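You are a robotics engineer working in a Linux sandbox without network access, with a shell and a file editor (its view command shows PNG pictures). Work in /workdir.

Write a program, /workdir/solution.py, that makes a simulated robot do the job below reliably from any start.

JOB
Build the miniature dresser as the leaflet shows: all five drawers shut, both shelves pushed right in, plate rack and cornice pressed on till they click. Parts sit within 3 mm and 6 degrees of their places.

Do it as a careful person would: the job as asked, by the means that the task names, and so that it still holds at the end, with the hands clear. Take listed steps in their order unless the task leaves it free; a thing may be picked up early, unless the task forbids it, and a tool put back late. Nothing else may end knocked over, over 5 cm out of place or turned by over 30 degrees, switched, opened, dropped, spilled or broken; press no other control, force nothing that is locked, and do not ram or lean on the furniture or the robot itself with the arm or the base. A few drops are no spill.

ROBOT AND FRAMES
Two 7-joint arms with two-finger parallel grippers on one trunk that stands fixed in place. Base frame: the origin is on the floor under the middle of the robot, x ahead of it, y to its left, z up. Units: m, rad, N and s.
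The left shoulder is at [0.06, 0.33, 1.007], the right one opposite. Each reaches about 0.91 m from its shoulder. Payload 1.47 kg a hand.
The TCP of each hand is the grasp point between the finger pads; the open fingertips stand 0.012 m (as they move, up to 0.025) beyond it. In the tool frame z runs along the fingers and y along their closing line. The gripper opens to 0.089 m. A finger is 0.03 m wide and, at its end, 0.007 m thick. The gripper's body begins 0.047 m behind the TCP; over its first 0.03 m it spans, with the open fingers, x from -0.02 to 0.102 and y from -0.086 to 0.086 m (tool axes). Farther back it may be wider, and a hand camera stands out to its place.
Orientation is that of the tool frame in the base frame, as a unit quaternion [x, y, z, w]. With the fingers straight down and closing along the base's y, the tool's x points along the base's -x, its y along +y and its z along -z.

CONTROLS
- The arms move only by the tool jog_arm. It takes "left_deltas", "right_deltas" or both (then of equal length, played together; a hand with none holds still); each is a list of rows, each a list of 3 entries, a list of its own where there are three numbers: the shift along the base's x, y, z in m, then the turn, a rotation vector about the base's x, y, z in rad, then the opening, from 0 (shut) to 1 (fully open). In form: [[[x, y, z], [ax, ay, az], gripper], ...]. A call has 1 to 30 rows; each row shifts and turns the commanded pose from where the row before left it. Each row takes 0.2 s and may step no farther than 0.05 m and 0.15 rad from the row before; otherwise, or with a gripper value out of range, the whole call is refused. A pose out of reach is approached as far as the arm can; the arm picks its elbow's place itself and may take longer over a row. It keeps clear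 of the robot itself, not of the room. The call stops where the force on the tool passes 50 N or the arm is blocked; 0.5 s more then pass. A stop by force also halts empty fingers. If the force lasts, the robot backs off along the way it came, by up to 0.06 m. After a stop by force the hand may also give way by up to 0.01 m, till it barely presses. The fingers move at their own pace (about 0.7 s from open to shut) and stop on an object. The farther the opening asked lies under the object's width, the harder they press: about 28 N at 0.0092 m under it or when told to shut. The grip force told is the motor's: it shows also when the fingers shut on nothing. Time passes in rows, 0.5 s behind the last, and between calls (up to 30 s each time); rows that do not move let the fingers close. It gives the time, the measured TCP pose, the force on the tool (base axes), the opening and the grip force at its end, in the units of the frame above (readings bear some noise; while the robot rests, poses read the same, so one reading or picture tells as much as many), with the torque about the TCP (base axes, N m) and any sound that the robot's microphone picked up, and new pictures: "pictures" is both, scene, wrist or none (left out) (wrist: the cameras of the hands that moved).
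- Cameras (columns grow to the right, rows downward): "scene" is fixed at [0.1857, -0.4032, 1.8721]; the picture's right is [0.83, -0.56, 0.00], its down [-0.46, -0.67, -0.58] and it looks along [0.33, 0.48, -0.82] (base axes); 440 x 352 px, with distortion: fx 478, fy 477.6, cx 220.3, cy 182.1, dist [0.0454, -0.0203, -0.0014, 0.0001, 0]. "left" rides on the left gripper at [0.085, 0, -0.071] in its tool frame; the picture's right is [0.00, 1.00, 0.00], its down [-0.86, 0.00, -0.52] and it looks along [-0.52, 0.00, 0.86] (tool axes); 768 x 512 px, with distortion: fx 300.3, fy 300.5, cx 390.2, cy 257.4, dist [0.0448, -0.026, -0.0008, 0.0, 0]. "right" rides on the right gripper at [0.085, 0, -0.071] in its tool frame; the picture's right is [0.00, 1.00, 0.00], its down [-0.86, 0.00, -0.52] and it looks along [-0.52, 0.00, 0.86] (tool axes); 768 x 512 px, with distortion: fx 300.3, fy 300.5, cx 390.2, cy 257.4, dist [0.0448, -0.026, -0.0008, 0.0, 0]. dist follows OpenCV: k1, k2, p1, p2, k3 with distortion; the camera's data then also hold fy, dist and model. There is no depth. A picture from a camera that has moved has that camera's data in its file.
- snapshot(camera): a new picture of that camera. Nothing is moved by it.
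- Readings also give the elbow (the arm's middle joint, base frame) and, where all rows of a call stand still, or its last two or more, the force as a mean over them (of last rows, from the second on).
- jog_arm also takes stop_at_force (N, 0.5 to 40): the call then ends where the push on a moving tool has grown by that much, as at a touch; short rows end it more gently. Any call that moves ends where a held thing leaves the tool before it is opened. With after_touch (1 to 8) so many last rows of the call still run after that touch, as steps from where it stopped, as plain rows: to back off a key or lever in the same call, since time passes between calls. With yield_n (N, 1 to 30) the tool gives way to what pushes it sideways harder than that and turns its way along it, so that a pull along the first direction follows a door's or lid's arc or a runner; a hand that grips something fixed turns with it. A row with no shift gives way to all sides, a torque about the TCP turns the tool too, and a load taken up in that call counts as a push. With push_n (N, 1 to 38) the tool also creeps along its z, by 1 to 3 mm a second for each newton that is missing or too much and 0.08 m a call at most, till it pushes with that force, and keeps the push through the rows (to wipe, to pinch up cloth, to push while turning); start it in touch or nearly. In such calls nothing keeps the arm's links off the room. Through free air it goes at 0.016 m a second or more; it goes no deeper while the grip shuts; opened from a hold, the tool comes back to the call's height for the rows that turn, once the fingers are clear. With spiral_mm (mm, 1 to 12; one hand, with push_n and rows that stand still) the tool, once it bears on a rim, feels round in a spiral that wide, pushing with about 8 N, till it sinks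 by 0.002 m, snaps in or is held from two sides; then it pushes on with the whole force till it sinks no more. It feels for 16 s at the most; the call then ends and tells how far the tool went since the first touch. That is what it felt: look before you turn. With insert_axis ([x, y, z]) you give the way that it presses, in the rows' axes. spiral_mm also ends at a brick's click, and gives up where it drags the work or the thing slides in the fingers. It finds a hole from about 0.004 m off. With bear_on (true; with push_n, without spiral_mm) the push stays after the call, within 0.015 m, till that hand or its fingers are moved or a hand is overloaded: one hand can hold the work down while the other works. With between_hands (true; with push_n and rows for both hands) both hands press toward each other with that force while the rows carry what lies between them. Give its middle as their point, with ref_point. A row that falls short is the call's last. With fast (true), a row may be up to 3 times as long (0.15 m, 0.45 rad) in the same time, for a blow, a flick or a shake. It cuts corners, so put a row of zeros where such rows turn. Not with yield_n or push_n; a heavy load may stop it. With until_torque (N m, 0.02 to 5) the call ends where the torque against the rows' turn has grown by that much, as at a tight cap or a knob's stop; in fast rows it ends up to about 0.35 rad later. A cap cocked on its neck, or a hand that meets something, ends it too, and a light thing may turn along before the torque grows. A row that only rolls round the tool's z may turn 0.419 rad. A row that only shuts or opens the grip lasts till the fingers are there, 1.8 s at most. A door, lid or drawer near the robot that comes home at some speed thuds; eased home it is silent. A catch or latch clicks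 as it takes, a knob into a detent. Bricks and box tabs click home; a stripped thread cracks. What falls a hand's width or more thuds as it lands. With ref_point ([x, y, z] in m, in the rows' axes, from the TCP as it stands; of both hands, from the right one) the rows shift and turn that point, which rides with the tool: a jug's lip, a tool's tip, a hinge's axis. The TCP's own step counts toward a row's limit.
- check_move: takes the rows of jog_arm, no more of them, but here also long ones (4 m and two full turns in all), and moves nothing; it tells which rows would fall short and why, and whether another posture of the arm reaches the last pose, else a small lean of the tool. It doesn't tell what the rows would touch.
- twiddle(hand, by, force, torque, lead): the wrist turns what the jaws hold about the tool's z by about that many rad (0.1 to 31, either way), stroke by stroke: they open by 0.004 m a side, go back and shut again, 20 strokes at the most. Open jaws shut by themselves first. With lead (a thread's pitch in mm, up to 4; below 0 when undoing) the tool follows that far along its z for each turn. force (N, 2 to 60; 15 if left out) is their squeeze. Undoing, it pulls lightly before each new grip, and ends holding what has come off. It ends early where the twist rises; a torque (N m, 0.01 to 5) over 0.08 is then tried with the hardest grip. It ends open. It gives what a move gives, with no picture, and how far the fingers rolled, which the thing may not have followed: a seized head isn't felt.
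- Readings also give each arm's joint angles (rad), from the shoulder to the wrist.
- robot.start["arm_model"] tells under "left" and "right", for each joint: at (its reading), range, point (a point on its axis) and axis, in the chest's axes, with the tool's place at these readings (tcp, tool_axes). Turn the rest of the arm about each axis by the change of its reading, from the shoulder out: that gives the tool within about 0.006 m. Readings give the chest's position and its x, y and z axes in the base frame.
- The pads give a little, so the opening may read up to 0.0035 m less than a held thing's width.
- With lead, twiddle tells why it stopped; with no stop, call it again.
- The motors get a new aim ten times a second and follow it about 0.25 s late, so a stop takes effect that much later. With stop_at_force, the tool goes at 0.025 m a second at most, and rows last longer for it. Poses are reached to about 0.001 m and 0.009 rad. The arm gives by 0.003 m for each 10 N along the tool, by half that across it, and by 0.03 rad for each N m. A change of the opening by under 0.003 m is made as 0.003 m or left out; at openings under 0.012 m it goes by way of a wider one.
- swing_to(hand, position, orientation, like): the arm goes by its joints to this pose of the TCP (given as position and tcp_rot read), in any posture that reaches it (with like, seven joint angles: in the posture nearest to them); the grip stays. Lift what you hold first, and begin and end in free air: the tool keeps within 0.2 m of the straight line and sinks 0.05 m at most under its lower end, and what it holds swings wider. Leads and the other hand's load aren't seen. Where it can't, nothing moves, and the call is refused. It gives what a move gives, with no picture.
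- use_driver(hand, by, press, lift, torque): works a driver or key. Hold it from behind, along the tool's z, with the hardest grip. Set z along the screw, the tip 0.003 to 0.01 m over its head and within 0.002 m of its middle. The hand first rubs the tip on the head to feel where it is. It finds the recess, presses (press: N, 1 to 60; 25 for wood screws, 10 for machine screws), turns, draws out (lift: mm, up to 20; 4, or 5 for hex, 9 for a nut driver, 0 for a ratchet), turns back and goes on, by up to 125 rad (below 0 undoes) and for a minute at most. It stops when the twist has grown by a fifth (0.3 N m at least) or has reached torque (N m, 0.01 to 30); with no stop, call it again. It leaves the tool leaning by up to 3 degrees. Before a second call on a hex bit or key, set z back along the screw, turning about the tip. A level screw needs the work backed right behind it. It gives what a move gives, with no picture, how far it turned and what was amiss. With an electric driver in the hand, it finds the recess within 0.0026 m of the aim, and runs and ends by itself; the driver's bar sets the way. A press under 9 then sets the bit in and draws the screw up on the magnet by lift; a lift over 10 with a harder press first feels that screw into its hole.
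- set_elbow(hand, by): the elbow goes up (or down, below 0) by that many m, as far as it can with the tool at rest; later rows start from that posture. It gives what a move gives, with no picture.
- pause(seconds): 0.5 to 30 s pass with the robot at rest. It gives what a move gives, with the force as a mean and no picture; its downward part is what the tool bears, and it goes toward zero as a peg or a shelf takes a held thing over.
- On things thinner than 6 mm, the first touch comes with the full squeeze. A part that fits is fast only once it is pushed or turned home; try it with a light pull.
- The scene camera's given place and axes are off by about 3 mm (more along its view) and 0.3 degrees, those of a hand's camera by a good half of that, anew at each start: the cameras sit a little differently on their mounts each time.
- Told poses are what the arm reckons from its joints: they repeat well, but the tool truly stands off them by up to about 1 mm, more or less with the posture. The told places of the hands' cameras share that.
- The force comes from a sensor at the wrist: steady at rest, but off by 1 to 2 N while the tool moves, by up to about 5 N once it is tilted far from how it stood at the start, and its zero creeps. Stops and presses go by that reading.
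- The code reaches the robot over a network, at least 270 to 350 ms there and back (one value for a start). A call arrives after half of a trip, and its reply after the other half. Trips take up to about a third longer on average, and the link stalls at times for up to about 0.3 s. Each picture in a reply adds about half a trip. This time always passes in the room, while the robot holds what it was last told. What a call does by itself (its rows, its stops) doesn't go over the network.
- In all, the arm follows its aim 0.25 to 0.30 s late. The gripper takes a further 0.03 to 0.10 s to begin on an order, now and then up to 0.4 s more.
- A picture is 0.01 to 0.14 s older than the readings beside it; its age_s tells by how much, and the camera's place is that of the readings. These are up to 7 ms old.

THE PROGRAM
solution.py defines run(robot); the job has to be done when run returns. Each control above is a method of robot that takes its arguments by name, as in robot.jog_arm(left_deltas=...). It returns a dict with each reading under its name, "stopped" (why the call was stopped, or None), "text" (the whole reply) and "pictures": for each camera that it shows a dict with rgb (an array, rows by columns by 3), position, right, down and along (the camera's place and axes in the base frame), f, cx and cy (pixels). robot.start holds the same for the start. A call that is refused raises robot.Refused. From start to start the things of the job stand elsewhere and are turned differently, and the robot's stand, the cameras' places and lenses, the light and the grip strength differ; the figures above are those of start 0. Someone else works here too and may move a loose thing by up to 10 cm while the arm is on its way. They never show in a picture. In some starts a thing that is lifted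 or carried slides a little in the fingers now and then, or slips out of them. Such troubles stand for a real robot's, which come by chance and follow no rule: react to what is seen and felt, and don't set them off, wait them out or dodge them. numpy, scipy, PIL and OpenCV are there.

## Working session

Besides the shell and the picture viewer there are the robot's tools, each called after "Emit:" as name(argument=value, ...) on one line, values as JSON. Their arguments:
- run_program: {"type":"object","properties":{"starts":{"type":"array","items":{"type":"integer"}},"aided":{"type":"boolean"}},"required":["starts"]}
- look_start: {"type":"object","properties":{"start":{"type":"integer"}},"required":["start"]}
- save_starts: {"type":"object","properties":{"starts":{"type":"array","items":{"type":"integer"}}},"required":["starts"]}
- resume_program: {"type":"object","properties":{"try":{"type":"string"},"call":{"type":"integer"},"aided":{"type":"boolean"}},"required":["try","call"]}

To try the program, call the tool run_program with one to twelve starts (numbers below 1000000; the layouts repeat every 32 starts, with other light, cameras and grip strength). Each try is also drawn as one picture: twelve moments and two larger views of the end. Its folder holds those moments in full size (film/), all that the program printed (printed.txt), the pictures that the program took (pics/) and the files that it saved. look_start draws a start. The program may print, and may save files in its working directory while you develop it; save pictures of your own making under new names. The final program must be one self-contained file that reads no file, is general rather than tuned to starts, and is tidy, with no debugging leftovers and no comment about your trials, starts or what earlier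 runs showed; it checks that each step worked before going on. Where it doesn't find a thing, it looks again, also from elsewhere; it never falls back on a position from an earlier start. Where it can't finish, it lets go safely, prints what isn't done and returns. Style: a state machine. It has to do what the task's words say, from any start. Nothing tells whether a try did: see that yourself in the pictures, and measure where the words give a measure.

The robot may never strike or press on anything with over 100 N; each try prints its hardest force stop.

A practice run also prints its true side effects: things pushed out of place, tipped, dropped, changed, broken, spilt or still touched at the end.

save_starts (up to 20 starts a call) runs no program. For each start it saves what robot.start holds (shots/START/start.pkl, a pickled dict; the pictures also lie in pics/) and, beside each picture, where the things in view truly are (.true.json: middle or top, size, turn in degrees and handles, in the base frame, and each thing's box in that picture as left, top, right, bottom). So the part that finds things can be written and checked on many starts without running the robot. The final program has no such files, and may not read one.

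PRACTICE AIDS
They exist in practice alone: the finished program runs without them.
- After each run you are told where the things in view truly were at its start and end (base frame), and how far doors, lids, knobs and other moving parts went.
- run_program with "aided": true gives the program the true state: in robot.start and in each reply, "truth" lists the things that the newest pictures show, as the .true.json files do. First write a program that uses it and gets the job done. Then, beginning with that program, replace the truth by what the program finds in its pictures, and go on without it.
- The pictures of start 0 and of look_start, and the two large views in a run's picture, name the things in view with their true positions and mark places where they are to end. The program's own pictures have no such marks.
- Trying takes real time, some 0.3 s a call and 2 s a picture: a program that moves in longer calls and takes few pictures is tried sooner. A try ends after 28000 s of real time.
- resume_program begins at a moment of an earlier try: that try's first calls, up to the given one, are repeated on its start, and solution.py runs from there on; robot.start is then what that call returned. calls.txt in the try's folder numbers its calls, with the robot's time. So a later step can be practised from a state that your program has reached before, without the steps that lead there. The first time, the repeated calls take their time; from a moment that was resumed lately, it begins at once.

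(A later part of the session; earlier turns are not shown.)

```bash
cd /workdir; cat src/70_work.py src/75_see.py
```

```text
# ---------------------------------------------------------------- moving about

class Part(Thing):
    """A part as it is believed to lie. Facing sums up the votes against its being the other way round."""

    def __init__(self, kind, T):
        super().__init__(kind.shape, T)
        self.kind = self.plain = kind
        self.facing, self.looks, self.pinched, self.tries = 0.0, 0, 0.0, 0
        self.failed_grips, self.old_places = [], []
        self.twin = turned_about(np.eye(4), kind.middle, np.eye(3)[np.abs(T[2, :3]).argmax()] * np.pi)


class Mover:
    """Knows where things are and moves the hands among them."""

    def __init__(self, robot):
        self.rig = Rig(robot)
        self.hands = self.rig.hands
        self.parts, self.parking, self.gone = [], {}, []
        self.bench = self.leaflet = None
        self.fixtures = self.room = self.unknown = Blocks()

    def furnish(self, bench, leaflet):
        self.bench, self.leaflet = Part(BENCH, bench), Part(LEAFLET, leaflet)
        self.fixtures = (HOLDERS + SURROUNDINGS).at(bench) + LEAFLET.blocks.at(leaflet, 3 * MM)
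        self.room = STAND + BENCH.blocks.at(bench) + self.fixtures
        for hand, side in zip(self.hands, (1, -1)):
            if hand not in self.parking:
                planner = Planner(hand, self.room, OPEN)
                spots = [pose((0.36, y * side, 1.12), axes(-EZ, level(yaw * DEG))) for y in (0.3, 0.25) for yaw in range(0, 360, 45)]
                self.parking[hand] = min(filter(None, (planner.best([T]) for T in spots)), key=lambda way: way.cost).first

    def holder(self, part):
        return next((hand for hand in self.hands if hand.name == part.hand), None)

    def load(self, hand):
        return next((part for part in self.parts if part.hand == hand.name), None)

    def where(self, part):
        return self.holder(part).T @ part.T if part.hand else part.T

    def lose(self, part):
        """Forgets a part, but keeps in mind where to look for it first."""
        self.gone.append(apply(self.where(part), part.shape.centre))
        self.parts.remove(part)

    def blocks_of(self, skip=()):
        return sum((part.kind.blocks.at(self.where(part)) for part in self.parts if part not in skip), Blocks())

    def planner(self, hand, width=None, skip=(), mate=None, loaded=True):
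        """A planner for this hand. The other arm counts as the given blocks, else as parked unless it holds something."""
        other, load = self.rig.other(hand), self.load(hand)
        if mate is None:
            mate = other.blocks() if self.load(other) not in (None, *skip) else other.blocks(self.parking[other], OPEN)
        obstacles = self.room + self.unknown + self.blocks_of([load, *skip]) + mate
        return Planner(hand, obstacles, hand.width if width is None else width, load if loaded else None)

    def over_table(self, points, inset):
        spot = apply(inv(self.bench.T), points)
        return ((spot > BENCH.shape.low + inset) & (spot < BENCH.shape.high - inset))[..., :2].all(-1)

    def check(self, hand, stopped=None):
        """Raises a trouble if the hand has lost its load or was stopped."""
        load = self.load(hand)
        if load and hand.width < max(0.35 * load.pinched, load.pinched - 12 * MM):
            self.lose(load)
            raise Trouble(f"the {load.kind.name} has slipped out of the {hand.name} hand")
        if stopped:
            raise Trouble(f"the {hand.name} arm was stopped ({stopped[:100]})")

    def jog(self, hand, poses, pace=0.015, **options):
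        """Moves a tool through poses. An empty hand that is stopped only because it comes off something goes on."""
        stopped = self.rig.jog(hand, poses, pace, **options)
        if stopped and "left the tool" in stopped and not self.load(hand):
            stopped = self.rig.jog(hand, poses[-1:], pace, **options)
        self.check(hand, stopped)

    def touch(self, hand, T, force, pace=0.002):
        """Moves slowly toward a pose until the force has grown by so much. Tells whether it has."""
        stopped = self.rig.jog(hand, [T], pace, stop_at_force=force)
        self.check(hand)
        return bool(stopped)

    def make_way(self, hand, way):
        """Parks the other arm if it is empty and too near a way of this one."""
        mate = self.rig.other(hand)
        beside = Planner(hand, mate.blocks(), hand.width, self.load(hand))
        ahead = np.linspace(way.first, way.last, 4)
        if min(beside.arm_gap(ahead).min() + 0.01, beside.hand_gap(hand.arm.frames(ahead)[3]).min()) < 0.015:
            self.park(mate)

    def park(self, hand):
        if not self.load(hand) and joint_distance(hand.q, self.parking[hand]) > 0.3:
            planner = self.planner(hand, mate=self.rig.other(hand).blocks())
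            self.swing_along(hand, planner.route(self.parking[hand]), self.parking[hand])

    def swing_along(self, hand, route, goal, T=None):
        """Swings an arm through postures to a goal. A posture that it doesn't get to is shunned for a while."""
        q = goal
        try:
            if route is None:
                raise Blocked(f"the {hand.name} arm has no free way")
            for q in route:
                self.check(hand, self.rig.swing(hand, q, T if q is route[-1] else None))
        except Blocked:
            hand.shunned.append(q)
            raise

    def glide(self, hand, tools):
        """Takes the hand to the first of the tool poses in straight moves, as low as it can. Tells whether it did."""
        planner = self.planner(hand, mate=self.rig.other(hand).blocks())
        start, end = hand.T, tools[0]
        margin = min(0.012, planner.hand_gap([start, end]).min() - 1 * MM)
        other_way = turn(EZ * np.pi) if np.abs(rotvec(end @ inv(start))[2]) > 1.5 else None
        for rise, detour in itertools.product((0.0, 0.025, 0.05, 0.09, 0.14), (False, True)):
            if detour and other_way is None:
                continue
            top = max(start[2, 3], end[2, 3]) + rise
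            A, B = (moved(T, EZ * (top - T[2, 3])) for T in (start, end))
            half = blend(A, B, 0.5)
            path = [A, pose(half[:3, 3], (other_way @ half)[:3, :3]) if detour else half, B, end]
            if planner.hand_gap(between([start, *path], 0.008, 0.06)).min() > margin and planner.follows([start, *path, *tools], 1.5):
                self.jog(hand, path, 0.025)
                return planner.follows([hand.T, *tools])
        return False

    def travel(self, hand, way):
        """Brings the hand to where a way begins. What it holds stays low and over the table if it can."""
        mate, load = self.rig.other(hand), self.load(hand)
        self.make_way(hand, way)
        if (load or joint_distance(hand.q, way.first) < 0.35) and self.glide(hand, way.tools):
            return

        def kept_safe(tools):
            spot = placed(tools, apply(load.T, [load.shape.centre]))[:, 0]
            return self.over_table(spot, 0.03) & (spot[:, 2] < TABLE_TOP + 0.3)
        route = self.planner(hand, mate=mate.blocks()).route(way.first, load and kept_safe)
        if route is None:
            self.park(mate)
            planner = self.planner(hand, mate=mate.blocks())
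            route = (load and planner.route(way.first, kept_safe)) or planner.route(way.first)
        self.swing_along(hand, route, way.first, way.tools[0])

    def begin(self, hand, way, opening):
        """Brings an empty hand to where a way begins, and opens it so far."""
        if opening < hand.asked - 0.5 * MM:
            self.rig.grip(hand, opening)
        self.travel(hand, way)
        if opening > hand.asked + 0.5 * MM:
            self.rig.grip(hand, opening)

    def arrive(self, choose):
        """Begins the option that choose gives, choosing anew if the arm is blocked. Gives that option, or None."""
        for _ in range(3):
            option = choose()
            with contextlib.suppress(Blocked):
                if option:
                    self.begin(option.hand, option.way, option.opening)
                return option
        return None

    def vantage(self, hand, points, sights, skip, mate=None, screens=Blocks()):
        """The best option for a look at the points, or None. A sight is a heading, a downward slope, a distance and a cost."""
        planner, middle = self.planner(hand, OPEN, mate=mate), np.mean(points, 0)
        screens = screens + self.blocks_of(skip) + LEAFLET.blocks.at(self.leaflet.T)
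        options = []
        for azimuth, slope, distance, cost in sights:
            ray = level(azimuth) * np.cos(slope) - EZ * np.sin(slope)
            eye = middle - ray * distance
            hidden = screens.hides(eye, points - 2 * MM * ray).mean()
            for roll in (0, 45, -45, 90, -90, 135, -135, 180):
                camera = pose(eye, axes(ray, level(azimuth) + EZ)) @ turn(EZ * roll * DEG) @ turn(-EX * 6 * DEG)
                options.append((cost + 8 * hidden + abs(roll) / 200, camera @ inv(hand.mount)))
        options.sort(key=lambda option: option[0])
        room = planner.hand_gap([T for _, T in options])
        best = None
        for cost, T in [option for option, free in zip(options, room) if free > 0.02][:80]:
            if best and cost + 0.6 > best.cost:
                break
            way = planner.best([T])
            if way and (not best or cost + 0.4 * way.cost < best.cost):
                best = SimpleNamespace(hand=hand, way=way, opening=OPEN, cost=cost + 0.4 * way.cost)
        return best


# ---------------------------------------------------------------- looking

SEEN, SURE, CERTAIN = 0.72, 0.95, 1.1
DECIDED = 120
# Where a survey looks, on the table from its front left corner, and with which heading in degrees.
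SURVEY = [(0.16, -0.13, 25), (0.12, -0.27, -45), (0.14, -0.4, 30), (0.13, -0.57, -45),
          (0.13, -0.5, 55), (0.3, -0.64, 10), (0.14, -0.74, 20)]
WORK_AREA = np.array([(0, -0.98, 0), (0.5, 0, 0)])


def sights(azimuth, slope, distance, leeway=40):
    """Ways to look at something, costing more the further they are from the given one (degrees and m)."""
    return [((azimuth + aside) * DEG, (slope + steeper) * DEG, distance * longer, abs(aside) / 30 + abs(steeper) / 15 + 4 * (longer - 1))
            for aside in range(-leeway, leeway + 1, 20) for steeper in (-10, 0, 10, 20) for longer in (1, 1.15, 1.35)]


def lays(kind):
    """How a part may lie, in stages from the usual to the odd; each with a rating that makes the stage needless."""
    def tilted(rest, angle, azimuth):
        T = turn(level(azimuth * DEG) * angle * DEG) @ rest
        return moved(T, -EZ * apply(T, kind.corners)[:, 2].min())

    def raised(rests, *heights):
        return [moved(rest, EZ * (TABLE_TOP + height * MM)) for rest in rests for height in heights]
    yield np.inf, raised(kind.rests[:1], *{SHELF: (0, 13), RACK: (0, 6)}.get(kind, (0,)))
    yield SURE, raised(kind.rests[1:], 0, 4)
    yield SEEN + 0.06, raised(kind.rests[:1], 4, 9, 13, 20, 26, 70) + raised(kind.rests[1:], 9, 13, 70)
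    for angle in (20, 10, 30):
        yield SEEN + 0.06, raised([tilted(rest, angle, azimuth) for rest in kind.rests for azimuth in range(0, 360, 45)], 2)


def assembled(fitted):
    """The base with the parts of some slots, each so far out."""
    return functools.reduce(lambda kind, slot: kind.joined(slot.kind, slot.out(fitted[slot])), fitted, BASE)


class Observer(Mover):
    """Finds the table and the parts, and keeps track of them.

    Fitted tells for each slot that has its part how far out that is. Done are the slots that have been checked.
    """

    def __init__(self, robot):
        super().__init__(robot)
        self.fitted, self.done, self.ghosts = {}, set(), []

    @property
    def dresser(self):
        return next((part for part in self.parts if part.plain is BASE), None)

    def fit(self, slot, out):
        """Takes the part of a slot as riding with the base, so far out; with None, as not being there."""
        self.fitted[slot] = out
        if out is None:
            del self.fitted[slot]
        if self.dresser:
            self.dresser.kind = assembled(self.fitted)
            self.dresser.shape = self.dresser.kind.shape

    def lose(self, part):
        if part is self.dresser:
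            self.done.clear()
        super().lose(part)

    def missing(self, kind):
        return KIT[kind] - sum(part.plain is kind for part in self.parts) - sum(slot.kind is kind for slot in self.fitted)

    def others(self, part):
        return [other for other in self.parts if other is not part]

    def snap(self, hand):
        view = self.rig.snap(hand)
        found = table_tint(view, self.bench.T)
        hand.tints += [] if found is None else [found]
        view.table = np.median(hand.tints or [(-0.3, 0.06)], 0)
        return view

    def look(self, points, ways, skip=()):
        """A picture of the points by the best placed empty hand, or None if none gets there."""
        def choose():
            found = (self.vantage(hand, np.array(points), ways, skip) for hand in self.hands if not self.load(hand))
            return min(filter(None, found), key=lambda option: option.cost, default=None)
        option = self.arrive(choose)
        return option and self.snap(option.hand)

    def find_table(self, pictures):
        """Finds the table in one picture of each camera. Tells whether it did."""
        if not all([self.rig.calibrate(hand, pictures[hand.name]) for hand in self.hands]):
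            return False
        views = [self.rig.view_of(pictures[hand.name], hand) for hand in self.hands] + [self.rig.view_of(pictures["scene"])]
        relief = Relief(views, (0.55, -0.3), (0.95, 0.1), 0.72, 4 * MM)
        score, T = relief.candidates(BENCH.shape, moved(BENCH.rests[0], EZ * (TABLE_TOP - 0.028)), np.arange(-6, 7) * 0.5 * DEG, 1)[0]
        bench = Thing(BENCH.shape, T)
        refine([bench], views, [spread((5, 5, 1), (0, 0, 0.4))], wobble=2 * MM, reaches=(5, 4, 3, 2))
        if score > 0.4:
            self.furnish(bench.T, bench.T @ LEAFLET_NEAR)
        return score > 0.4

    def survey(self, aside):
        """Looks over the whole work area, with all headings turned aside by so many degrees."""
        self.unknown = Blocks.of((0, 450, -950, 0, 0, 115 if self.missing(RACK) else 72)).at(self.bench.T)
        self.unknown += LEAFLET.blocks.at(self.leaflet.T, 0.03)
        try:
            views = [self.look(apply(self.bench.T, [(x, y, 0.01)]), sights(azimuth + aside, 60, 0.29)) for x, y, azimuth in SURVEY]
        finally:
            self.unknown = Blocks()
        views = list(filter(None, views))
        if len(views) < 3:
            raise Trouble("the table can't be looked over")
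        refine([self.bench], views, [spread((5, 5, 0.5), (0, 0, 0.4))], self.parts, wobble=1 * MM, reaches=(8, 5, 3, 2))
        search(self.leaflet, views, spread((45, 35, 0), (0, 0, 7)), self.parts, 6000)
        refine([self.leaflet], views, [spread((5, 5, 0), (0, 0, 1))], self.parts, wobble=1 * MM)
        self.furnish(self.bench.T, self.leaflet.T)
        for view in views:
            self.notice(view)
        self.find(views, *apply(self.bench.T, WORK_AREA))
        self.gone.clear()

    def look_around(self, spot):
        """Looks for missing parts near where one was last."""
        spot = np.append(spot[:2], TABLE_TOP)
        self.unknown = Blocks([(pose(spot), (0.17, 0.17, 0.06), 0.0)])
        try:
            views = list(filter(None, [self.look([spot], sights(azimuth, 60, 0.27)) for azimuth in (40, -40)]))
        finally:
            self.unknown = Blocks()
        if views:
            self.find(views, spot - 0.17, spot + 0.17, 3)

    def nearest(self, part, views, count=4):
        points = apply(part.T, part.shape.corners())
        merits = [view.shows(points).mean() ** 2 / np.linalg.norm(view.camera[:3, 3] - points.mean(0)) for view in views]
        return [views[i] for i in np.argsort(merits)[::-1][:count] if merits[i] > 0]

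    def clashes(self, part, others):
        """Whether a part would lie in another, in a fixture, off the table or where a closer look found nothing."""
        inside = apply(part.T, part.kind.balls[0])
        taken = sum((other.kind.bulk.at(self.where(other)) for other in others), self.fixtures)
        return ((taken.distance(inside).min(1) < -0.5 * MM).mean() > 0.2 or not self.over_table(inside.mean(0), 0)
                or any(kind is part.plain and near(T, part.T, 4, 6) for kind, T in self.ghosts))

    def find(self, views, low, high, stages=None):
        """Adds the missing parts that the views show between two corners."""
        relief, judged = Relief(views, low, high, 0.09), {kind: [] for kind in KIT}
        kinds = {kind: assembled(self.fitted) if kind is BASE else kind for kind in KIT}
        for stage in list(zip(*(lays(kind) for kind in kinds.values())))[:stages]:
            for plain, (enough, rests) in zip(KIT, stage):
                best = self.best_apart(judged)
                own = [score for score, part in best if part.plain is plain]
                if len(own) < self.missing(plain) or min(own, default=np.inf) < enough:
                    sure = [part for score, part in best if score > SURE or part.shape.half[0] > kinds[plain].shape.half[0]]
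                    judged[plain] += self.judge(relief, plain, kinds[plain], rests, self.parts + sure)
        found = [part for _, part in self.best_apart(judged)]
        self.parts += found
        for part in found:
            close = self.nearest(part, views)
            self.weigh_facing(part, close)
            refine([part], close, [lying(part, 1, 1)], self.others(part), wobble=0.7 * MM)
            self.settle(part)

    def judge(self, relief, plain, kind, rests, known):
        """Fits the likeliest places of a kind of part, and rates each. A drawer's plain sides fit too easily, and count for less."""
        yaws = np.arange(0, 360, 3 if kind.shape.half[0] > 0.04 else 6) * DEG
        places = sorted((item for rest in rests for item in relief.candidates(kind.shape, rest, yaws, 8)), key=lambda item: -item[0])
        parts = (Part(kind, T) for score, T in places if score > 0.35)
        judged = []
        for part in itertools.islice((part for part in parts if not self.clashes(part, known)), self.missing(plain) + 4):
            part.plain, close = plain, self.nearest(part, relief.views)
            if close:
                search(part, close, lying(part, 3, (5, 5, 3)), known, 600)
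                if kind.shape.half[0] > 0.05:
                    slide(part, close, known)
                pair = [part, part.at(part.T @ part.twin)]
                for one in pair:
                    refine([one], close, [lying(one, (3, 3, 2), (2, 2, 3))], known, wobble=0.7 * MM)
                handicap = 0.14 * (plain in DRAWERS and part.T[2, 2] < 0.7)
                judged.append(max(((rating(one, close, known) - handicap, one) for one in pair), key=lambda item: item[0]))
        return judged

    def best_apart(self, judged):
        """The best rated of the judged parts that can all be there together."""
        chosen = []
        for score, part in sorted(itertools.chain(*judged.values()), key=lambda item: -item[0]):
            wanted = sum(other.plain is part.plain for _, other in chosen) < self.missing(part.plain)
            if score > SEEN and wanted and not self.clashes(part, self.parts + [other for _, other in chosen]):
                chosen.append((score, part))
        return chosen

    def squared(self, part):
        """A part's pose when levelled on the bare table or, if held, squared with the pads; None if it is far from that."""
        if part.hand:
            closing = part.T[:3, np.abs(part.T[1, :3]).argmax()]
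            square = turn(np.cross(closing * np.sign(closing[1]), EY)) @ part.T
            return square if near(square, part.T, 5, 2.5) else None
        rest = max(part.kind.rests, key=lambda rest: rest[2, :3] @ part.T[2, :3])
        square = upright(*apply(part.T, part.shape.centre)[:2], self.bench.T[2, 3], heading((part.T @ inv(rest))[:, 0])) @ rest
        if part.plain is BASE and rest is part.kind.rests[0]:
            square[:2, 3] = part.T[:2, 3]
        return square if np.abs(apply(square, part.kind.corners) - apply(part.T, part.kind.corners))[:, 2].max() < 3 * MM else None

    def settle(self, part):
        square = self.squared(part)
        part.T = part.T if square is None else square

    def leeway(self, part, mm, degrees):
        """The spreads of a part that may have slid and turned so far on the table or between the pads. The dresser may rock."""
        if self.squared(part) is None:
            return spread(mm, degrees)
        if part.hand:
            return lying(part, (mm, 0.7, mm), (0.15, degrees, 0.15))
        tilt = 0.7 if part.plain is BASE else 0.1
        return lying(part, (mm, mm, 1.0), (tilt, tilt, degrees))

    def weigh_facing(self, part, views):
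        """Counts the views' votes on which way round a part is, and turns it if they tell against it."""
        by_knob = part.kind in DRAWERS and part.twin[1, 1] < 0
        if by_knob or part.facing < 3 * DECIDED:
            votes = knob_votes if by_knob else facing_votes
            part.facing = min(3 * DECIDED, part.facing + sum(votes(part, part.twin, view, self.others(part)) for view in views))
        if part.facing < 0:
            part.T, part.facing = part.T @ part.twin, -part.facing

    def track(self, part, view):
        """Fits a known part to a view, searching ever wider as long as that rates clearly better. Tells whether it is there."""
        others, margin = self.others(part), 0.08 if part.hand else 0.03
        best, found = SEEN - 0.05 - margin, None
        reaches = [self.leeway(part, 1.5, 1), self.leeway(part, 3.5, 3), self.leeway(part, 12, 12), spread(6, 8)]
        for reach, tries in zip(reaches, (0, 1200, 4000, 4000)):
            trial = part.at(part.T)
            if tries:
                self.settle(trial)
                search(trial, [view], reach, others, tries)
            if tries and part.plain in (SHELF, CORNICE):
                refine([trial], [view], [reach / 1.5], others, reaches=(3, 2))
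                slide(trial, [view], others)
            refine([trial], [view], [reach / 1.5], others)
            score = rating(trial, [view], others)
            if score > best + margin:
                best, found = score, trial.T
            if best > CERTAIN + 0.05 * (not tries):
                break
        part.T = part.T if found is None else found
        return found is not None

    def notice(self, view, skip=()):
        """Forgets the lying parts that a view should show and doesn't."""
        for part in [part for part in self.parts if not part.hand and part not in skip]:
            votes = colour_votes(part, view, self.parts)
            if len(votes) > 300 and view.shows(apply(part.T, part.shape.corners())).mean() > 0.7 and votes.mean() < -0.45:
                self.lose(part)
```

```bash
cd /workdir; cat src/80_choose.py
```

```text
# ---------------------------------------------------------------- choosing grips and places

BACK, LIFT = 0.045, 0.04
WIDER = np.array([6, 10, 16]) * MM
# For each kind, how far out of its slot it is lined up, and how far out it may be let go (mm).
STAND_OFF = {WIDE: 50, SMALL: 50, SHELF: 32, RACK: 12, CORNICE: 12}
LET_GO = {WIDE: (12, 17, 21), SMALL: (12, 17, 21), SHELF: (0, 6), RACK: (0,), CORNICE: (0,)}
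# The room that the dresser takes, with what the fingers need about it and in front of it.
ZONE = Blocks.of((-82, 82, -112, 42, 0, 60))
# Where the left hand easily gets at the dresser's front and the right hand at its side.
HANDY = upright(0.61, 0.07, TABLE_TOP, -125 * DEG)


def by_cost(options):
    return sorted(options, key=lambda option: option.cost)


def changed(option, **changes):
    return SimpleNamespace(**{**vars(option), **changes})


def cheapest(options, key, count=1):
    """The options in the order of their costs, but only so many of those that have the same key."""
    met = collections.Counter()
    for option in by_cost(options):
        met[key(option)] += 1
        if met[key(option)] <= count:
            yield option


def hand_room(obstacles, tools, openings):
    """The gap between the obstacles and the hand, for each tool pose at its opening."""
    room, mm = np.zeros(len(tools)), np.rint(openings / MM).astype(int)
    for opening in np.unique(mm):
        centres, radii = hand_balls(opening)
        room[mm == opening] = obstacles.clearance(placed(tools[mm == opening], centres), radii, 0.008)
    return room


def with_room(options, others, own, least=1.6 * MM):
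    """The options in which the closed hand clears the other things all the way, and the open hand the part too.

    Each gets the opening that leaves the most room, and costs the more the less room there is.
    """
    if not options:
        return []
    tools, widths = np.array([option.tool for option in options]), np.array([option.width for option in options])
    room = hand_room(others, tools, widths)
    for end in (0, -1):
        kept = np.flatnonzero(room > least)
        carried = np.reshape([options[i].carried[end] for i in kept], (-1, 4, 4))
        room[kept] = np.minimum(room[kept], hand_room(others, carried, widths[kept]))
    kept = np.flatnonzero(room > least)
    opened = np.array([np.min([hand_room(others + own, tools[kept] @ shift(z=-back), widths[kept] + more)
                               for back in (0, 0.02, BACK)], 0) for more in WIDER])
    return [changed(options[i], opening=widths[i] + more, cost=options[i].cost + 400 * max(0, 0.006 - free))
            for i, more, free in zip(kept, WIDER[opened.argmax(0)], np.minimum(room[kept], opened.max(0))) if free > least]


def pick_at(grip, tool, width, carried, slant, cost):
    return SimpleNamespace(grip=grip, tool=tool, width=width, carried=carried, slant=slant, cost=cost,
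                           tools=[tool @ shift(z=-BACK), tool, *carried])


def scoops(part):
    """Picks for a rack that lies on its face, whose back panel the hand can't take level because of the table.

    The fingers close slantwise over an edge of the panel. As they rise, the rack tips up about its far edge until it lies flat
    between them.
    """
    if part.kind is not RACK or part.T[2, 1] < 0.9:
        return
    for grip in (grip for grip in RACK.grips if grip.width < 4 * MM and abs(grip.T[2, 2]) > 0.3):
        inward = EZ * np.sign(grip.T[2, 2])
        near, far = (np.array([0, y, 48 + along * inward[2]]) * MM for y, along in ((12.5, -48), (-14, 48)))
        depth = ((apply(grip.T, [(x, 0, tip(grip.width)) for x in (-0.014, 0.014)]) - near) @ inward).max()
        axis = np.cross(EY, inward)

        def slanted(angle):
            width = (grip.width + depth * np.sin(angle)) / np.cos(angle)
            return turned_about(moved(grip.T, EY * (width - grip.width) / 2), near, axis * angle), width
        for angle in np.array([25, 35, 45, 55]) * DEG if 8 * MM < depth < 24 * MM else ():
            tool, width = slanted(angle)
            arc = [part.T @ turned_about(slanted(angle * (1 - share))[0], far, axis * angle * share) for share in (0.33, 0.67, 1)]
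            yield pick_at(grip, part.T @ tool, width, [*arc, moved(arc[-1], EZ * LIFT)], (*grip.slant, angle), grip.cost + 2 * angle ** 2)


def leaning(azimuth, slant, roll):
    """The axes of a tool that points down, leaning toward an azimuth, rolled from closing level (degrees)."""
    return (turn(EZ * azimuth * DEG) @ turn(EY * (180 - slant) * DEG) @ turn(EZ * roll * DEG))[:3, :3]


def fingertips(spot, R, way, width):
    """The tool pose, with these axes, in which the fingertips meet a face at a spot as they move along a way."""
    corners = box(-0.014, 0.014, -width / 2 - 0.006, width / 2 + 0.006, tip(width), tip(width)) @ R.T
    return pose(spot - corners[corners @ way > (corners @ way).max() - 0.5 * MM].mean(0), R)


def meetings(part, first, second, bench):
    """Poses of a part in which the left hand and the right one, at these grips, come from their own sides."""
    a, b = -first[:3, 2], -second[:3, 2]
    own = pose(R=axes(a + b + 1e-3 * first[:3, 0], a - b).T) @ pose(-part.shape.centre)
    spots = itertools.product(bench[0, 3] + np.array([0.1, 0.16]), (-0.15, -0.05, 0.05, 0.15, 0.25), TABLE_TOP + np.array([0.13, 0.19, 0.26]))
    turns = [turn(EZ * yaw * DEG) @ turn(EX * roll * DEG) @ turn(-EY * pitch * DEG)
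             for yaw in (-35, 0, 35) for roll in (-35, 0, 35) for pitch in range(0, 360, 30)]
    return np.array([pose(spot) @ T @ own for spot in spots for T in turns])


class Chooser(Observer):
    """Chooses where things go, and by which hand and grip.

    An aim holds the poses through which a part goes to where it is let go. A pick and a drop are a grip with the
    tool's poses for taking the part and for following an aim.
    """

    def __init__(self, robot):
        super().__init__(robot)
        self.keep_clear, self.crowded, self.bad_sites = Blocks(), None, []

    def picks(self, part, skip=()):
        options = [pick_at(grip, tool, grip.width, [moved(tool, EZ * LIFT)], grip.slant, grip.cost + 0.5 * (1 + tool[2, 2]))
                   for grip in part.kind.grips for tool in [part.T @ grip.T] if tool[2, 2] < 0.1]
        options = with_room([*options, *scoops(part)], self.room + self.blocks_of([part, *skip]), part.kind.blocks.at(part.T))
        return [changed(option, cost=option.cost + 1.5 * part.failed_grips.count(option.slant)) for option in options]

    def drops(self, part, aims, grips, least=1.6 * MM):
        found, others = [], self.room + self.blocks_of([part])
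        for number, aim in enumerate(aims):
            options = []
            for grip in grips:
                tools = [T @ grip.T for T in aim.poses]
                if tools[-1][2, 2] < 0.2 and aim.dislike(grip.T) < np.inf:
                    options.append(SimpleNamespace(grip=grip, aim=aim, tool=tools[-1], width=grip.width, carried=tools[:-1],
                                                   slant=(grip.slant, number), cost=aim.cost + aim.dislike(grip.T),
                                                   tools=[*tools, tools[-1] @ shift(z=-BACK)]))
            found += with_room(options, others, part.kind.blocks.at(aim.poses[-1]), least)
        return list(cheapest(found, lambda drop: id(drop.grip)))

    def reachable(self, hand, options, skip):
        """The options that an arm can follow, with its strain added to their costs. One of each slant is tried."""
        planner = self.planner(hand, skip=skip)
        strain = {option.slant: planner.postures(option.tools)[2].min(initial=np.inf) for option in cheapest(options, lambda o: o.slant)}
        return [changed(option, hand=hand, cost=option.cost + strain[option.slant]) for option in options if strain[option.slant] < np.inf]

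    def with_way(self, option, part):
        """The option with the arm's way through it, or None."""
        way = self.planner(option.hand, skip=[part]).best(option.tools)
        return way and changed(option, way=way, cost=option.cost + 0.3 * way.cost)

    def holds(self, part, skip=()):
        """The picks that are within reach; for a part that is held, the one that it is held by."""
        if part.hand:
            grip = SimpleNamespace(T=inv(part.T), width=part.pinched, slant=None, cost=0.0)
            return [SimpleNamespace(grip=grip, hand=self.holder(part), slant=None, cost=0.0, opening=part.pinched + WIDER[1])]
        picks = self.picks(part, skip)
        return [pick for hand in self.hands for pick in self.reachable(hand, picks, [part, *skip])]

    def direct(self, part, holds, aims):
        """The best move of a part to one of the aims by one hand, or None."""
        moves = []
        for hand in self.hands:
            own = {id(hold.grip): hold for hold in cheapest((hold for hold in holds if hold.hand is hand), lambda hold: id(hold.grip))}
            drops = self.drops(part, aims, [hold.grip for hold in own.values()], (0.4 if part.hand else 1.6) * MM)
            awkward = 1.5 * (hand is self.rig.right and part.kind in DRAWERS and aims[0].slot is not None)
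            moves += [SimpleNamespace(pick=own[id(drop.grip)], drop=drop, meeting=None, cost=own[id(drop.grip)].cost + drop.cost + awkward)
                      for drop in self.reachable(hand, drops, [part])]
        tried = (self.worked_out(part, move) for move in cheapest(moves, lambda move: (move.pick.hand, move.pick.slant)))
        return min(itertools.islice(filter(None, tried), 5), key=lambda move: move.cost, default=None)

    def worked_out(self, part, move):
        """The move with the arms' ways, or None."""
        pick, drop = move.pick if part.hand else self.with_way(move.pick, part), self.with_way(move.drop, part)
        return pick and drop and changed(move, pick=pick, drop=drop, cost=move.cost + pick.cost - move.pick.cost + drop.cost - move.drop.cost)

    def relayed(self, part, holds, aims):
        """The best move of a part to one of the aims in which one hand gives it to the other, or None."""
        def place(option):
            return (option.slant, *np.rint(option.grip.T[:3, 3] / 0.015))

        drops, moves = self.drops(part, aims, part.kind.grips), []
        for giver in self.hands:
            gives = list(cheapest((hold for hold in holds if hold.hand is giver), place))
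            takes = list(cheapest(self.reachable(self.rig.other(giver), drops, [part]), place)) if gives else []
            if takes:
                moves += self.pairs(part, gives, takes)
        for move in itertools.islice(cheapest(moves, lambda move: (move.pick.slant, move.drop.grip.slant)), 20):
            move = self.worked_out(part, move)
            meeting = move and self.meeting(part, move)
            if meeting:
                return changed(move, meeting=meeting)
        return None

    def pairs(self, part, gives, takes):
        """Moves made of a pick and a drop whose hands fit on the part together."""
        A, B = (np.array([option.grip.T for option in side]) for side in (gives, takes))
        tips, bodies = (np.linalg.norm(placed(A, [EZ * z]) - placed(B, [EZ * z])[:, 0], axis=2) for z in (0.01, -0.12))
        cost = np.add.outer([give.cost for give in gives], [take.cost + take.grip.cost for take in takes]) + 20 * np.maximum(0, 0.2 - bodies)
        cost[(tips < 0.25 * part.shape.half.max() + 0.015) | (bodies < 0.13)] = np.inf
        moves = []
        for i in np.argsort(cost.min(1))[:60]:
            give = gives[i]
            giver = sum((hand_shape(width).at(A[i] @ shift(z=-back), 1 * MM) for width, back in (
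                (give.grip.width, 0), (give.grip.width + WIDER[1], 0), (give.grip.width + WIDER[1], BACK))), Blocks())
            options = [SimpleNamespace(drop=takes[j], pick=give, tool=B[j], width=takes[j].grip.width, carried=[B[j]], cost=cost[i, j])
                       for j in np.argsort(cost[i])[:200 if len(gives) < 5 else 25] if cost[i, j] < np.inf]
            moves += with_room(options, giver, part.kind.blocks)
        return moves

    def meeting(self, part, move):
        """The ways of the giving and the taking arm to where they meet, or None."""
        (giver, give), (taker, take) = sides = [(option.hand, option.grip) for option in (move.pick, move.drop)]
        poses = meetings(part, *(grip.T for _, grip in sorted(sides, key=lambda side: side[0].name)), self.bench.T)
        cost = 8 * (poses[:, 2, 3] - TABLE_TOP) + 0.5 * (1 - poses[:, 2, 2])
        for hand, grip in sides:
            tools = poses @ grip.T
            arm = tools[:, :3, 3] - 0.27 * tools[:, :3, 2] - hand.arm.shoulder
            length = np.linalg.norm(arm, axis=1)
            cost += ((length - 0.5) / 0.12) ** 2 + 1 - (arm * tools[:, :3, 2]).sum(1) / length + 3 * np.maximum(0, tools[:, 2, 2])
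        poses, obstacles, found = poses[np.argsort(cost)[:400]], self.room + self.blocks_of([part]), []
        for (centres, radii), T in ((part.kind.balls, np.eye(4)), *((hand_balls(round(grip.width / MM) + 10), grip.T @ shift(z=-back))
                                                                  for _, grip in sides for back in (0, BACK))):
            poses = poses[obstacles.clearance(placed(poses @ T, centres), radii, 0.03) > 0.022]
        for T in poses[:60]:
            first = self.planner(giver, skip=[part], mate=Blocks()).best([T @ give.T, T @ give.T @ shift(z=-BACK)])
            mate = first and giver.blocks(first.first) + giver.blocks(first.last)
            second = first and self.planner(taker, skip=[part], mate=mate).best([T @ take.T @ shift(z=-BACK), T @ take.T], move.drop.way.first)
            if second:
                found.append(SimpleNamespace(giving=first, taking=second, cost=first.cost + second.cost + 8 * T[2, 3]))
            if len(found) == 8:
                break
        return min(found, key=lambda meeting: meeting.cost, default=None)

    def slot_aims(self, slot):
        """What is pressed on is best held from above at its middle. What slides in has to have the camera in front of it."""
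        def dislike(grip):
            if slot.pressed:
                return 1 + grip[2, 2] + 20 * abs(grip[0, 3])
            return 3 * max(0, 0.4 - grip[1, 2]) if apply(grip, MOUNT[:3, 3])[1] < -0.015 else np.inf

        start = STAND_OFF[slot.kind] * MM
        hover = moved(slot.out(start + 0.02), EZ * (0.0 if slot.kind is SHELF else 0.02))
        return [SimpleNamespace(poses=[self.dresser.T @ T for T in (hover, slot.out(start), slot.out(left * MM))],
                                slot=slot, left=left * MM, cost=left / 12, dislike=dislike) for left in LET_GO[slot.kind]]

    def table_aim(self, T, cost=0.0):
        return SimpleNamespace(poses=[moved(T, EZ * LIFT), T], slot=None, cost=cost, dislike=lambda grip: 0.0)

    def spot_aims(self, part, site, rests=None):
        """Aims at free places on the table. The first ones leave the part turned most nearly as it is needed."""
        rests = rests or part.kind.rests[1 if part.kind is RACK else 0:]
        grid = list(itertools.product(np.arange(0.08, 0.28, 0.035), np.arange(-0.55, -0.07, 0.035)))
        points = part.shape.centre + part.shape.half * np.array(list(itertools.product((-1, 0, 1), repeat=3)))
        taken = self.fixtures + self.blocks_of([part]) + self.keep_clear + (Blocks() if part is self.dresser else ZONE.at(site))
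        aims = []
        for rest, yaw in itertools.product(rests, np.arange(-90, 270, 45) * DEG):
            poses = np.array([self.bench.T @ upright(x, y, 0, yaw) @ rest for x, y in grid])
            spots = placed(poses, points)
            room = np.where(self.over_table(spots, 0.025).all(1), taken.clearance(spots, np.zeros(len(points)), 0.07), 0)
            cost = (40 * (0.07 - room) + 4 * np.linalg.norm(poses[:, :2, 3] - HANDY[:2, 3], axis=1) + 0.5 * gap(poses[0], site)[1]
                    + 3 * (1 - rest[2, 2]) + 2 * rest[2, 1])
            for T in part.old_places:
                cost += 6 * (np.linalg.norm(poses[:, :3, 3] - T[:3, 3], axis=1) < 0.04) * (gap(poses[0], T)[1] < 25 * DEG)
            aims += [self.table_aim(poses[i], cost[i]) for i in np.argsort(cost)[:2] if room[i] > 0.018]
        return by_cost(aims)

    def dump(self, part):
        """The way to bring a held part down to a free place with the tool upright, however the part then lies; or None."""
        hand, hanging = self.holder(part), pose(R=leaning(0, 0, 0)) @ part.T
        rest = moved(hanging, EZ * (2 * MM - min(apply(hanging, part.kind.corners)[:, 2].min(), -tip(0) - 2 * MM)))
        others, planner = self.fixtures + self.blocks_of([part]), self.planner(hand)
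        paths = (np.array(aim.poses) @ inv(part.T) for aim in self.spot_aims(part, HANDY, [rest]))
        free = (tools for tools in paths if hand_room(others, tools, np.full(2, part.pinched + WIDER[1])).min() > 5 * MM)
        return next(filter(None, map(planner.best, free)), None)

    def blockers(self, zone):
        """The loose parts that lie in a zone."""
        return [part for part in self.others(self.dresser) if not part.hand
                and zone.distance(apply(part.T, part.kind.balls[0])).min(initial=1) < 4 * MM]

    def clear_way_to(self, part):
        """Marks the room that a hand needs to take a part, so that its neighbours get moved out of it."""
        holds = by_cost(self.holds(part, self.others(part)))[:300]
        if not holds:
            self.lose(part)
            raise Trouble(f"no hand can take the {part.kind.name}")
        crowding = hand_room(self.blocks_of([part]), np.array([pick.tool for pick in holds]), np.array([pick.opening for pick in holds]))
        pick = holds[np.argmin([pick.cost for pick in holds] - 100 * crowding)]
        self.keep_clear, self.crowded = sum((hand_shape(pick.opening).at(T, 0.008) for T in pick.tools), Blocks()), part

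    def stands(self):
        return not self.dresser.hand and self.dresser.T[2, 2] > 0.998 and abs(self.dresser.T[2, 3] - self.bench.T[2, 3]) < 4 * MM

    def site(self):
        """The best pose for the dresser; its own one if that is good enough."""
        dresser, standing = self.dresser, self.stands()
        poses = [upright(x, y, self.bench.T[2, 3], yaw) for x in np.arange(0.56, 0.7, 0.015) for y in np.arange(0.0, 0.3, 0.02)
                 for yaw in np.arange(-145, -104, 10) * DEG]
        poses = np.array(poses + [dresser.T] * bool(standing))
        away = inv(HANDY) @ poses
        cost = (np.hypot(away[:, 0, 3], away[:, 1, 3]) / 0.045) ** 2 + (np.arctan2(away[:, 1, 0], away[:, 0, 0]) / (12 * DEG)) ** 2
        cost[-1] -= standing * (2 + 3 * len(self.fitted))
        inside = np.array(list(itertools.product(np.linspace(-0.075, 0.075, 7), np.linspace(-0.105, 0.035, 7), [0.012])))
        spots = placed(poses, inside)
        cost += 100 * (self.fixtures.clearance(spots, np.zeros(len(inside))) < 0.004)
        cost += 100 * (self.keep_clear.clearance(placed(poses, dresser.kind.balls[0][::4]), dresser.kind.balls[1][::4]) < 0.008)
        cost += 100 * ~self.over_table(placed(poses, [(-0.045, -0.075, 0), (0.045, -0.075, 0)]), 0).all(1)
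        for T in self.bad_sites:
            cost += 30 * (np.linalg.norm(poses[:, :3, 3] - T[:3, 3], axis=1) < 0.03)
        for part in self.others(dresser):
            if not part.hand:
                room = part.kind.bulk.at(part.T).clearance(spots, np.zeros(len(inside)), 0.1)
                cost += (10 if part.kind is RACK else 3) * ((room < 0.012) + np.maximum(0, 1 - room / (0.1 if part.kind is RACK else 0.04)) / 2)
        return poses[cost.argmin()]

    def misfit(self, part, slot):
        """How far out of a slot a part is, how far aside from its way, and by what angle it is turned."""
        T = inv(self.dresser.T) @ self.where(part)
        off = apply(T, slot.nose) - apply(slot.seat, slot.nose)
        left = -off @ slot.way
        return left.max(), np.linalg.norm(off + np.outer(left, slot.way), axis=1).max(), gap(T, slot.seat)[1]

    def best_touch(self, hands, options, way, run_up, mate=None):
        """The best way to bring the fingertips along a way to a spot, or None.

        An option is a cost, the spot, the tool's axes and its opening, all in the dresser's frame.
        """
        frame, found = self.dresser.T, []
        offsets = [EZ * up - way * back for up, back in ((0.01, run_up + 0.025), (0, run_up + 0.008), (0, 0))]
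        touches = [SimpleNamespace(tools=[frame @ moved(T, by) for by in offsets], frame=frame, opening=width, cost=cost, slant=R.tobytes())
                   for cost, spot, R, width in options for T in [fingertips(spot, R, way, width)]]
        tools, openings = np.array([touch.tools for touch in touches]), np.array([touch.opening for touch in touches])
        for hand in hands:
            planner = self.planner(hand, mate=mate)
            room = np.min([hand_room(planner.obstacles, tools[:, i], openings) + allowed for i, allowed in enumerate((0, 0, 0.004))], 0)
            free = (changed(touch, cost=touch.cost + 150 * max(0, 0.008 - gap)) for touch, gap in zip(touches, room) if gap > 1 * MM)
            ways = ((touch, planner.best(touch.tools)) for touch in cheapest(free, lambda touch: touch.slant, 2))
            found += itertools.islice((changed(touch, hand=hand, way=way, cost=touch.cost + 0.5 * way.cost) for touch, way in ways if way), 10)
        return min(found, key=lambda touch: touch.cost, default=None)

    def push(self, slot, hands):
        """The best way to push a drawer or a shelf home with the fingertips, or None."""
        top, out = slot.kind.shape.high[2], self.fitted[slot]
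        options = [(abs(slant - 45) / 10, apply(slot.seat, (0, 0, min(0.6 * top, top - 7 * MM))), leaning(90, slant, roll), 0.014)
                   for slant in (30, 45, 60, 75) for roll in (0, 180)]
        self.fit(slot, None)
        push = self.best_touch(hands, options, slot.way, max(0, out))
        self.fit(slot, out)
        return push

    def clasp(self, hands, middle=0.0, mate=None):
        """The best way to grip the top of the rack or the cornice from front and back, or None."""
        top = max(self.fitted, key=lambda slot: slot.seat[2, 3] + slot.kind.shape.high[2])
        bounds = top.kind.shape
        spot, width = apply(top.out(self.fitted[top]), (0, bounds.centre[1], bounds.high[2] - 0.012)), 2 * bounds.half[1]
        options = [(slant / 40 + 30 * abs(x - middle), spot + EX * x, leaning(azimuth, slant, roll), width + WIDER[2])
                   for azimuth in (0, 180) for slant in (0, 15, 30, 45) for roll in (0, 180) for x in (-0.04, -0.02, 0, 0.02, 0.04)]
        clasp = self.best_touch(hands, options, -EZ, 0.012, mate)
        return clasp and changed(clasp, width=width)

    def taken_by(self, option):
        """The room that an arm takes along a drop or a push."""
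        hand, way = option.hand, option.way
        return sum((hand_shape(option.opening).at(T) for T in option.tools), hand.blocks(way.first) + hand.blocks(way.last))

    def brace(self, slot, work):
        """The best way for one hand to hold the dresser while the other does a drop or a push at a slot; or None.

        On the bare base the shut fingers bear. Once the rack is on, they grip the top.
        """
        hands, middle, mate = [self.rig.other(work.hand)], slot.seat[0, 3], self.taken_by(work).at(np.eye(4), 3 * MM)
        if any(other.pressed for other in self.fitted):
            return self.clasp(hands, middle, mate)
        options = [(slant / 40 + 20 * abs(x - middle), np.array([x, 0.004, BASE.shape.high[2]]), leaning(azimuth, slant, roll), 0.0)
                   for azimuth in range(-30, 211, 30) for slant in (20, 35, 50, 62) for roll in (0, 90, 180, 270)
                   for x in (-0.04, -0.02, 0, 0.02, 0.04)]
        brace = self.best_touch(hands, options, -EZ, 0, mate)
        return brace and changed(brace, width=None)
```

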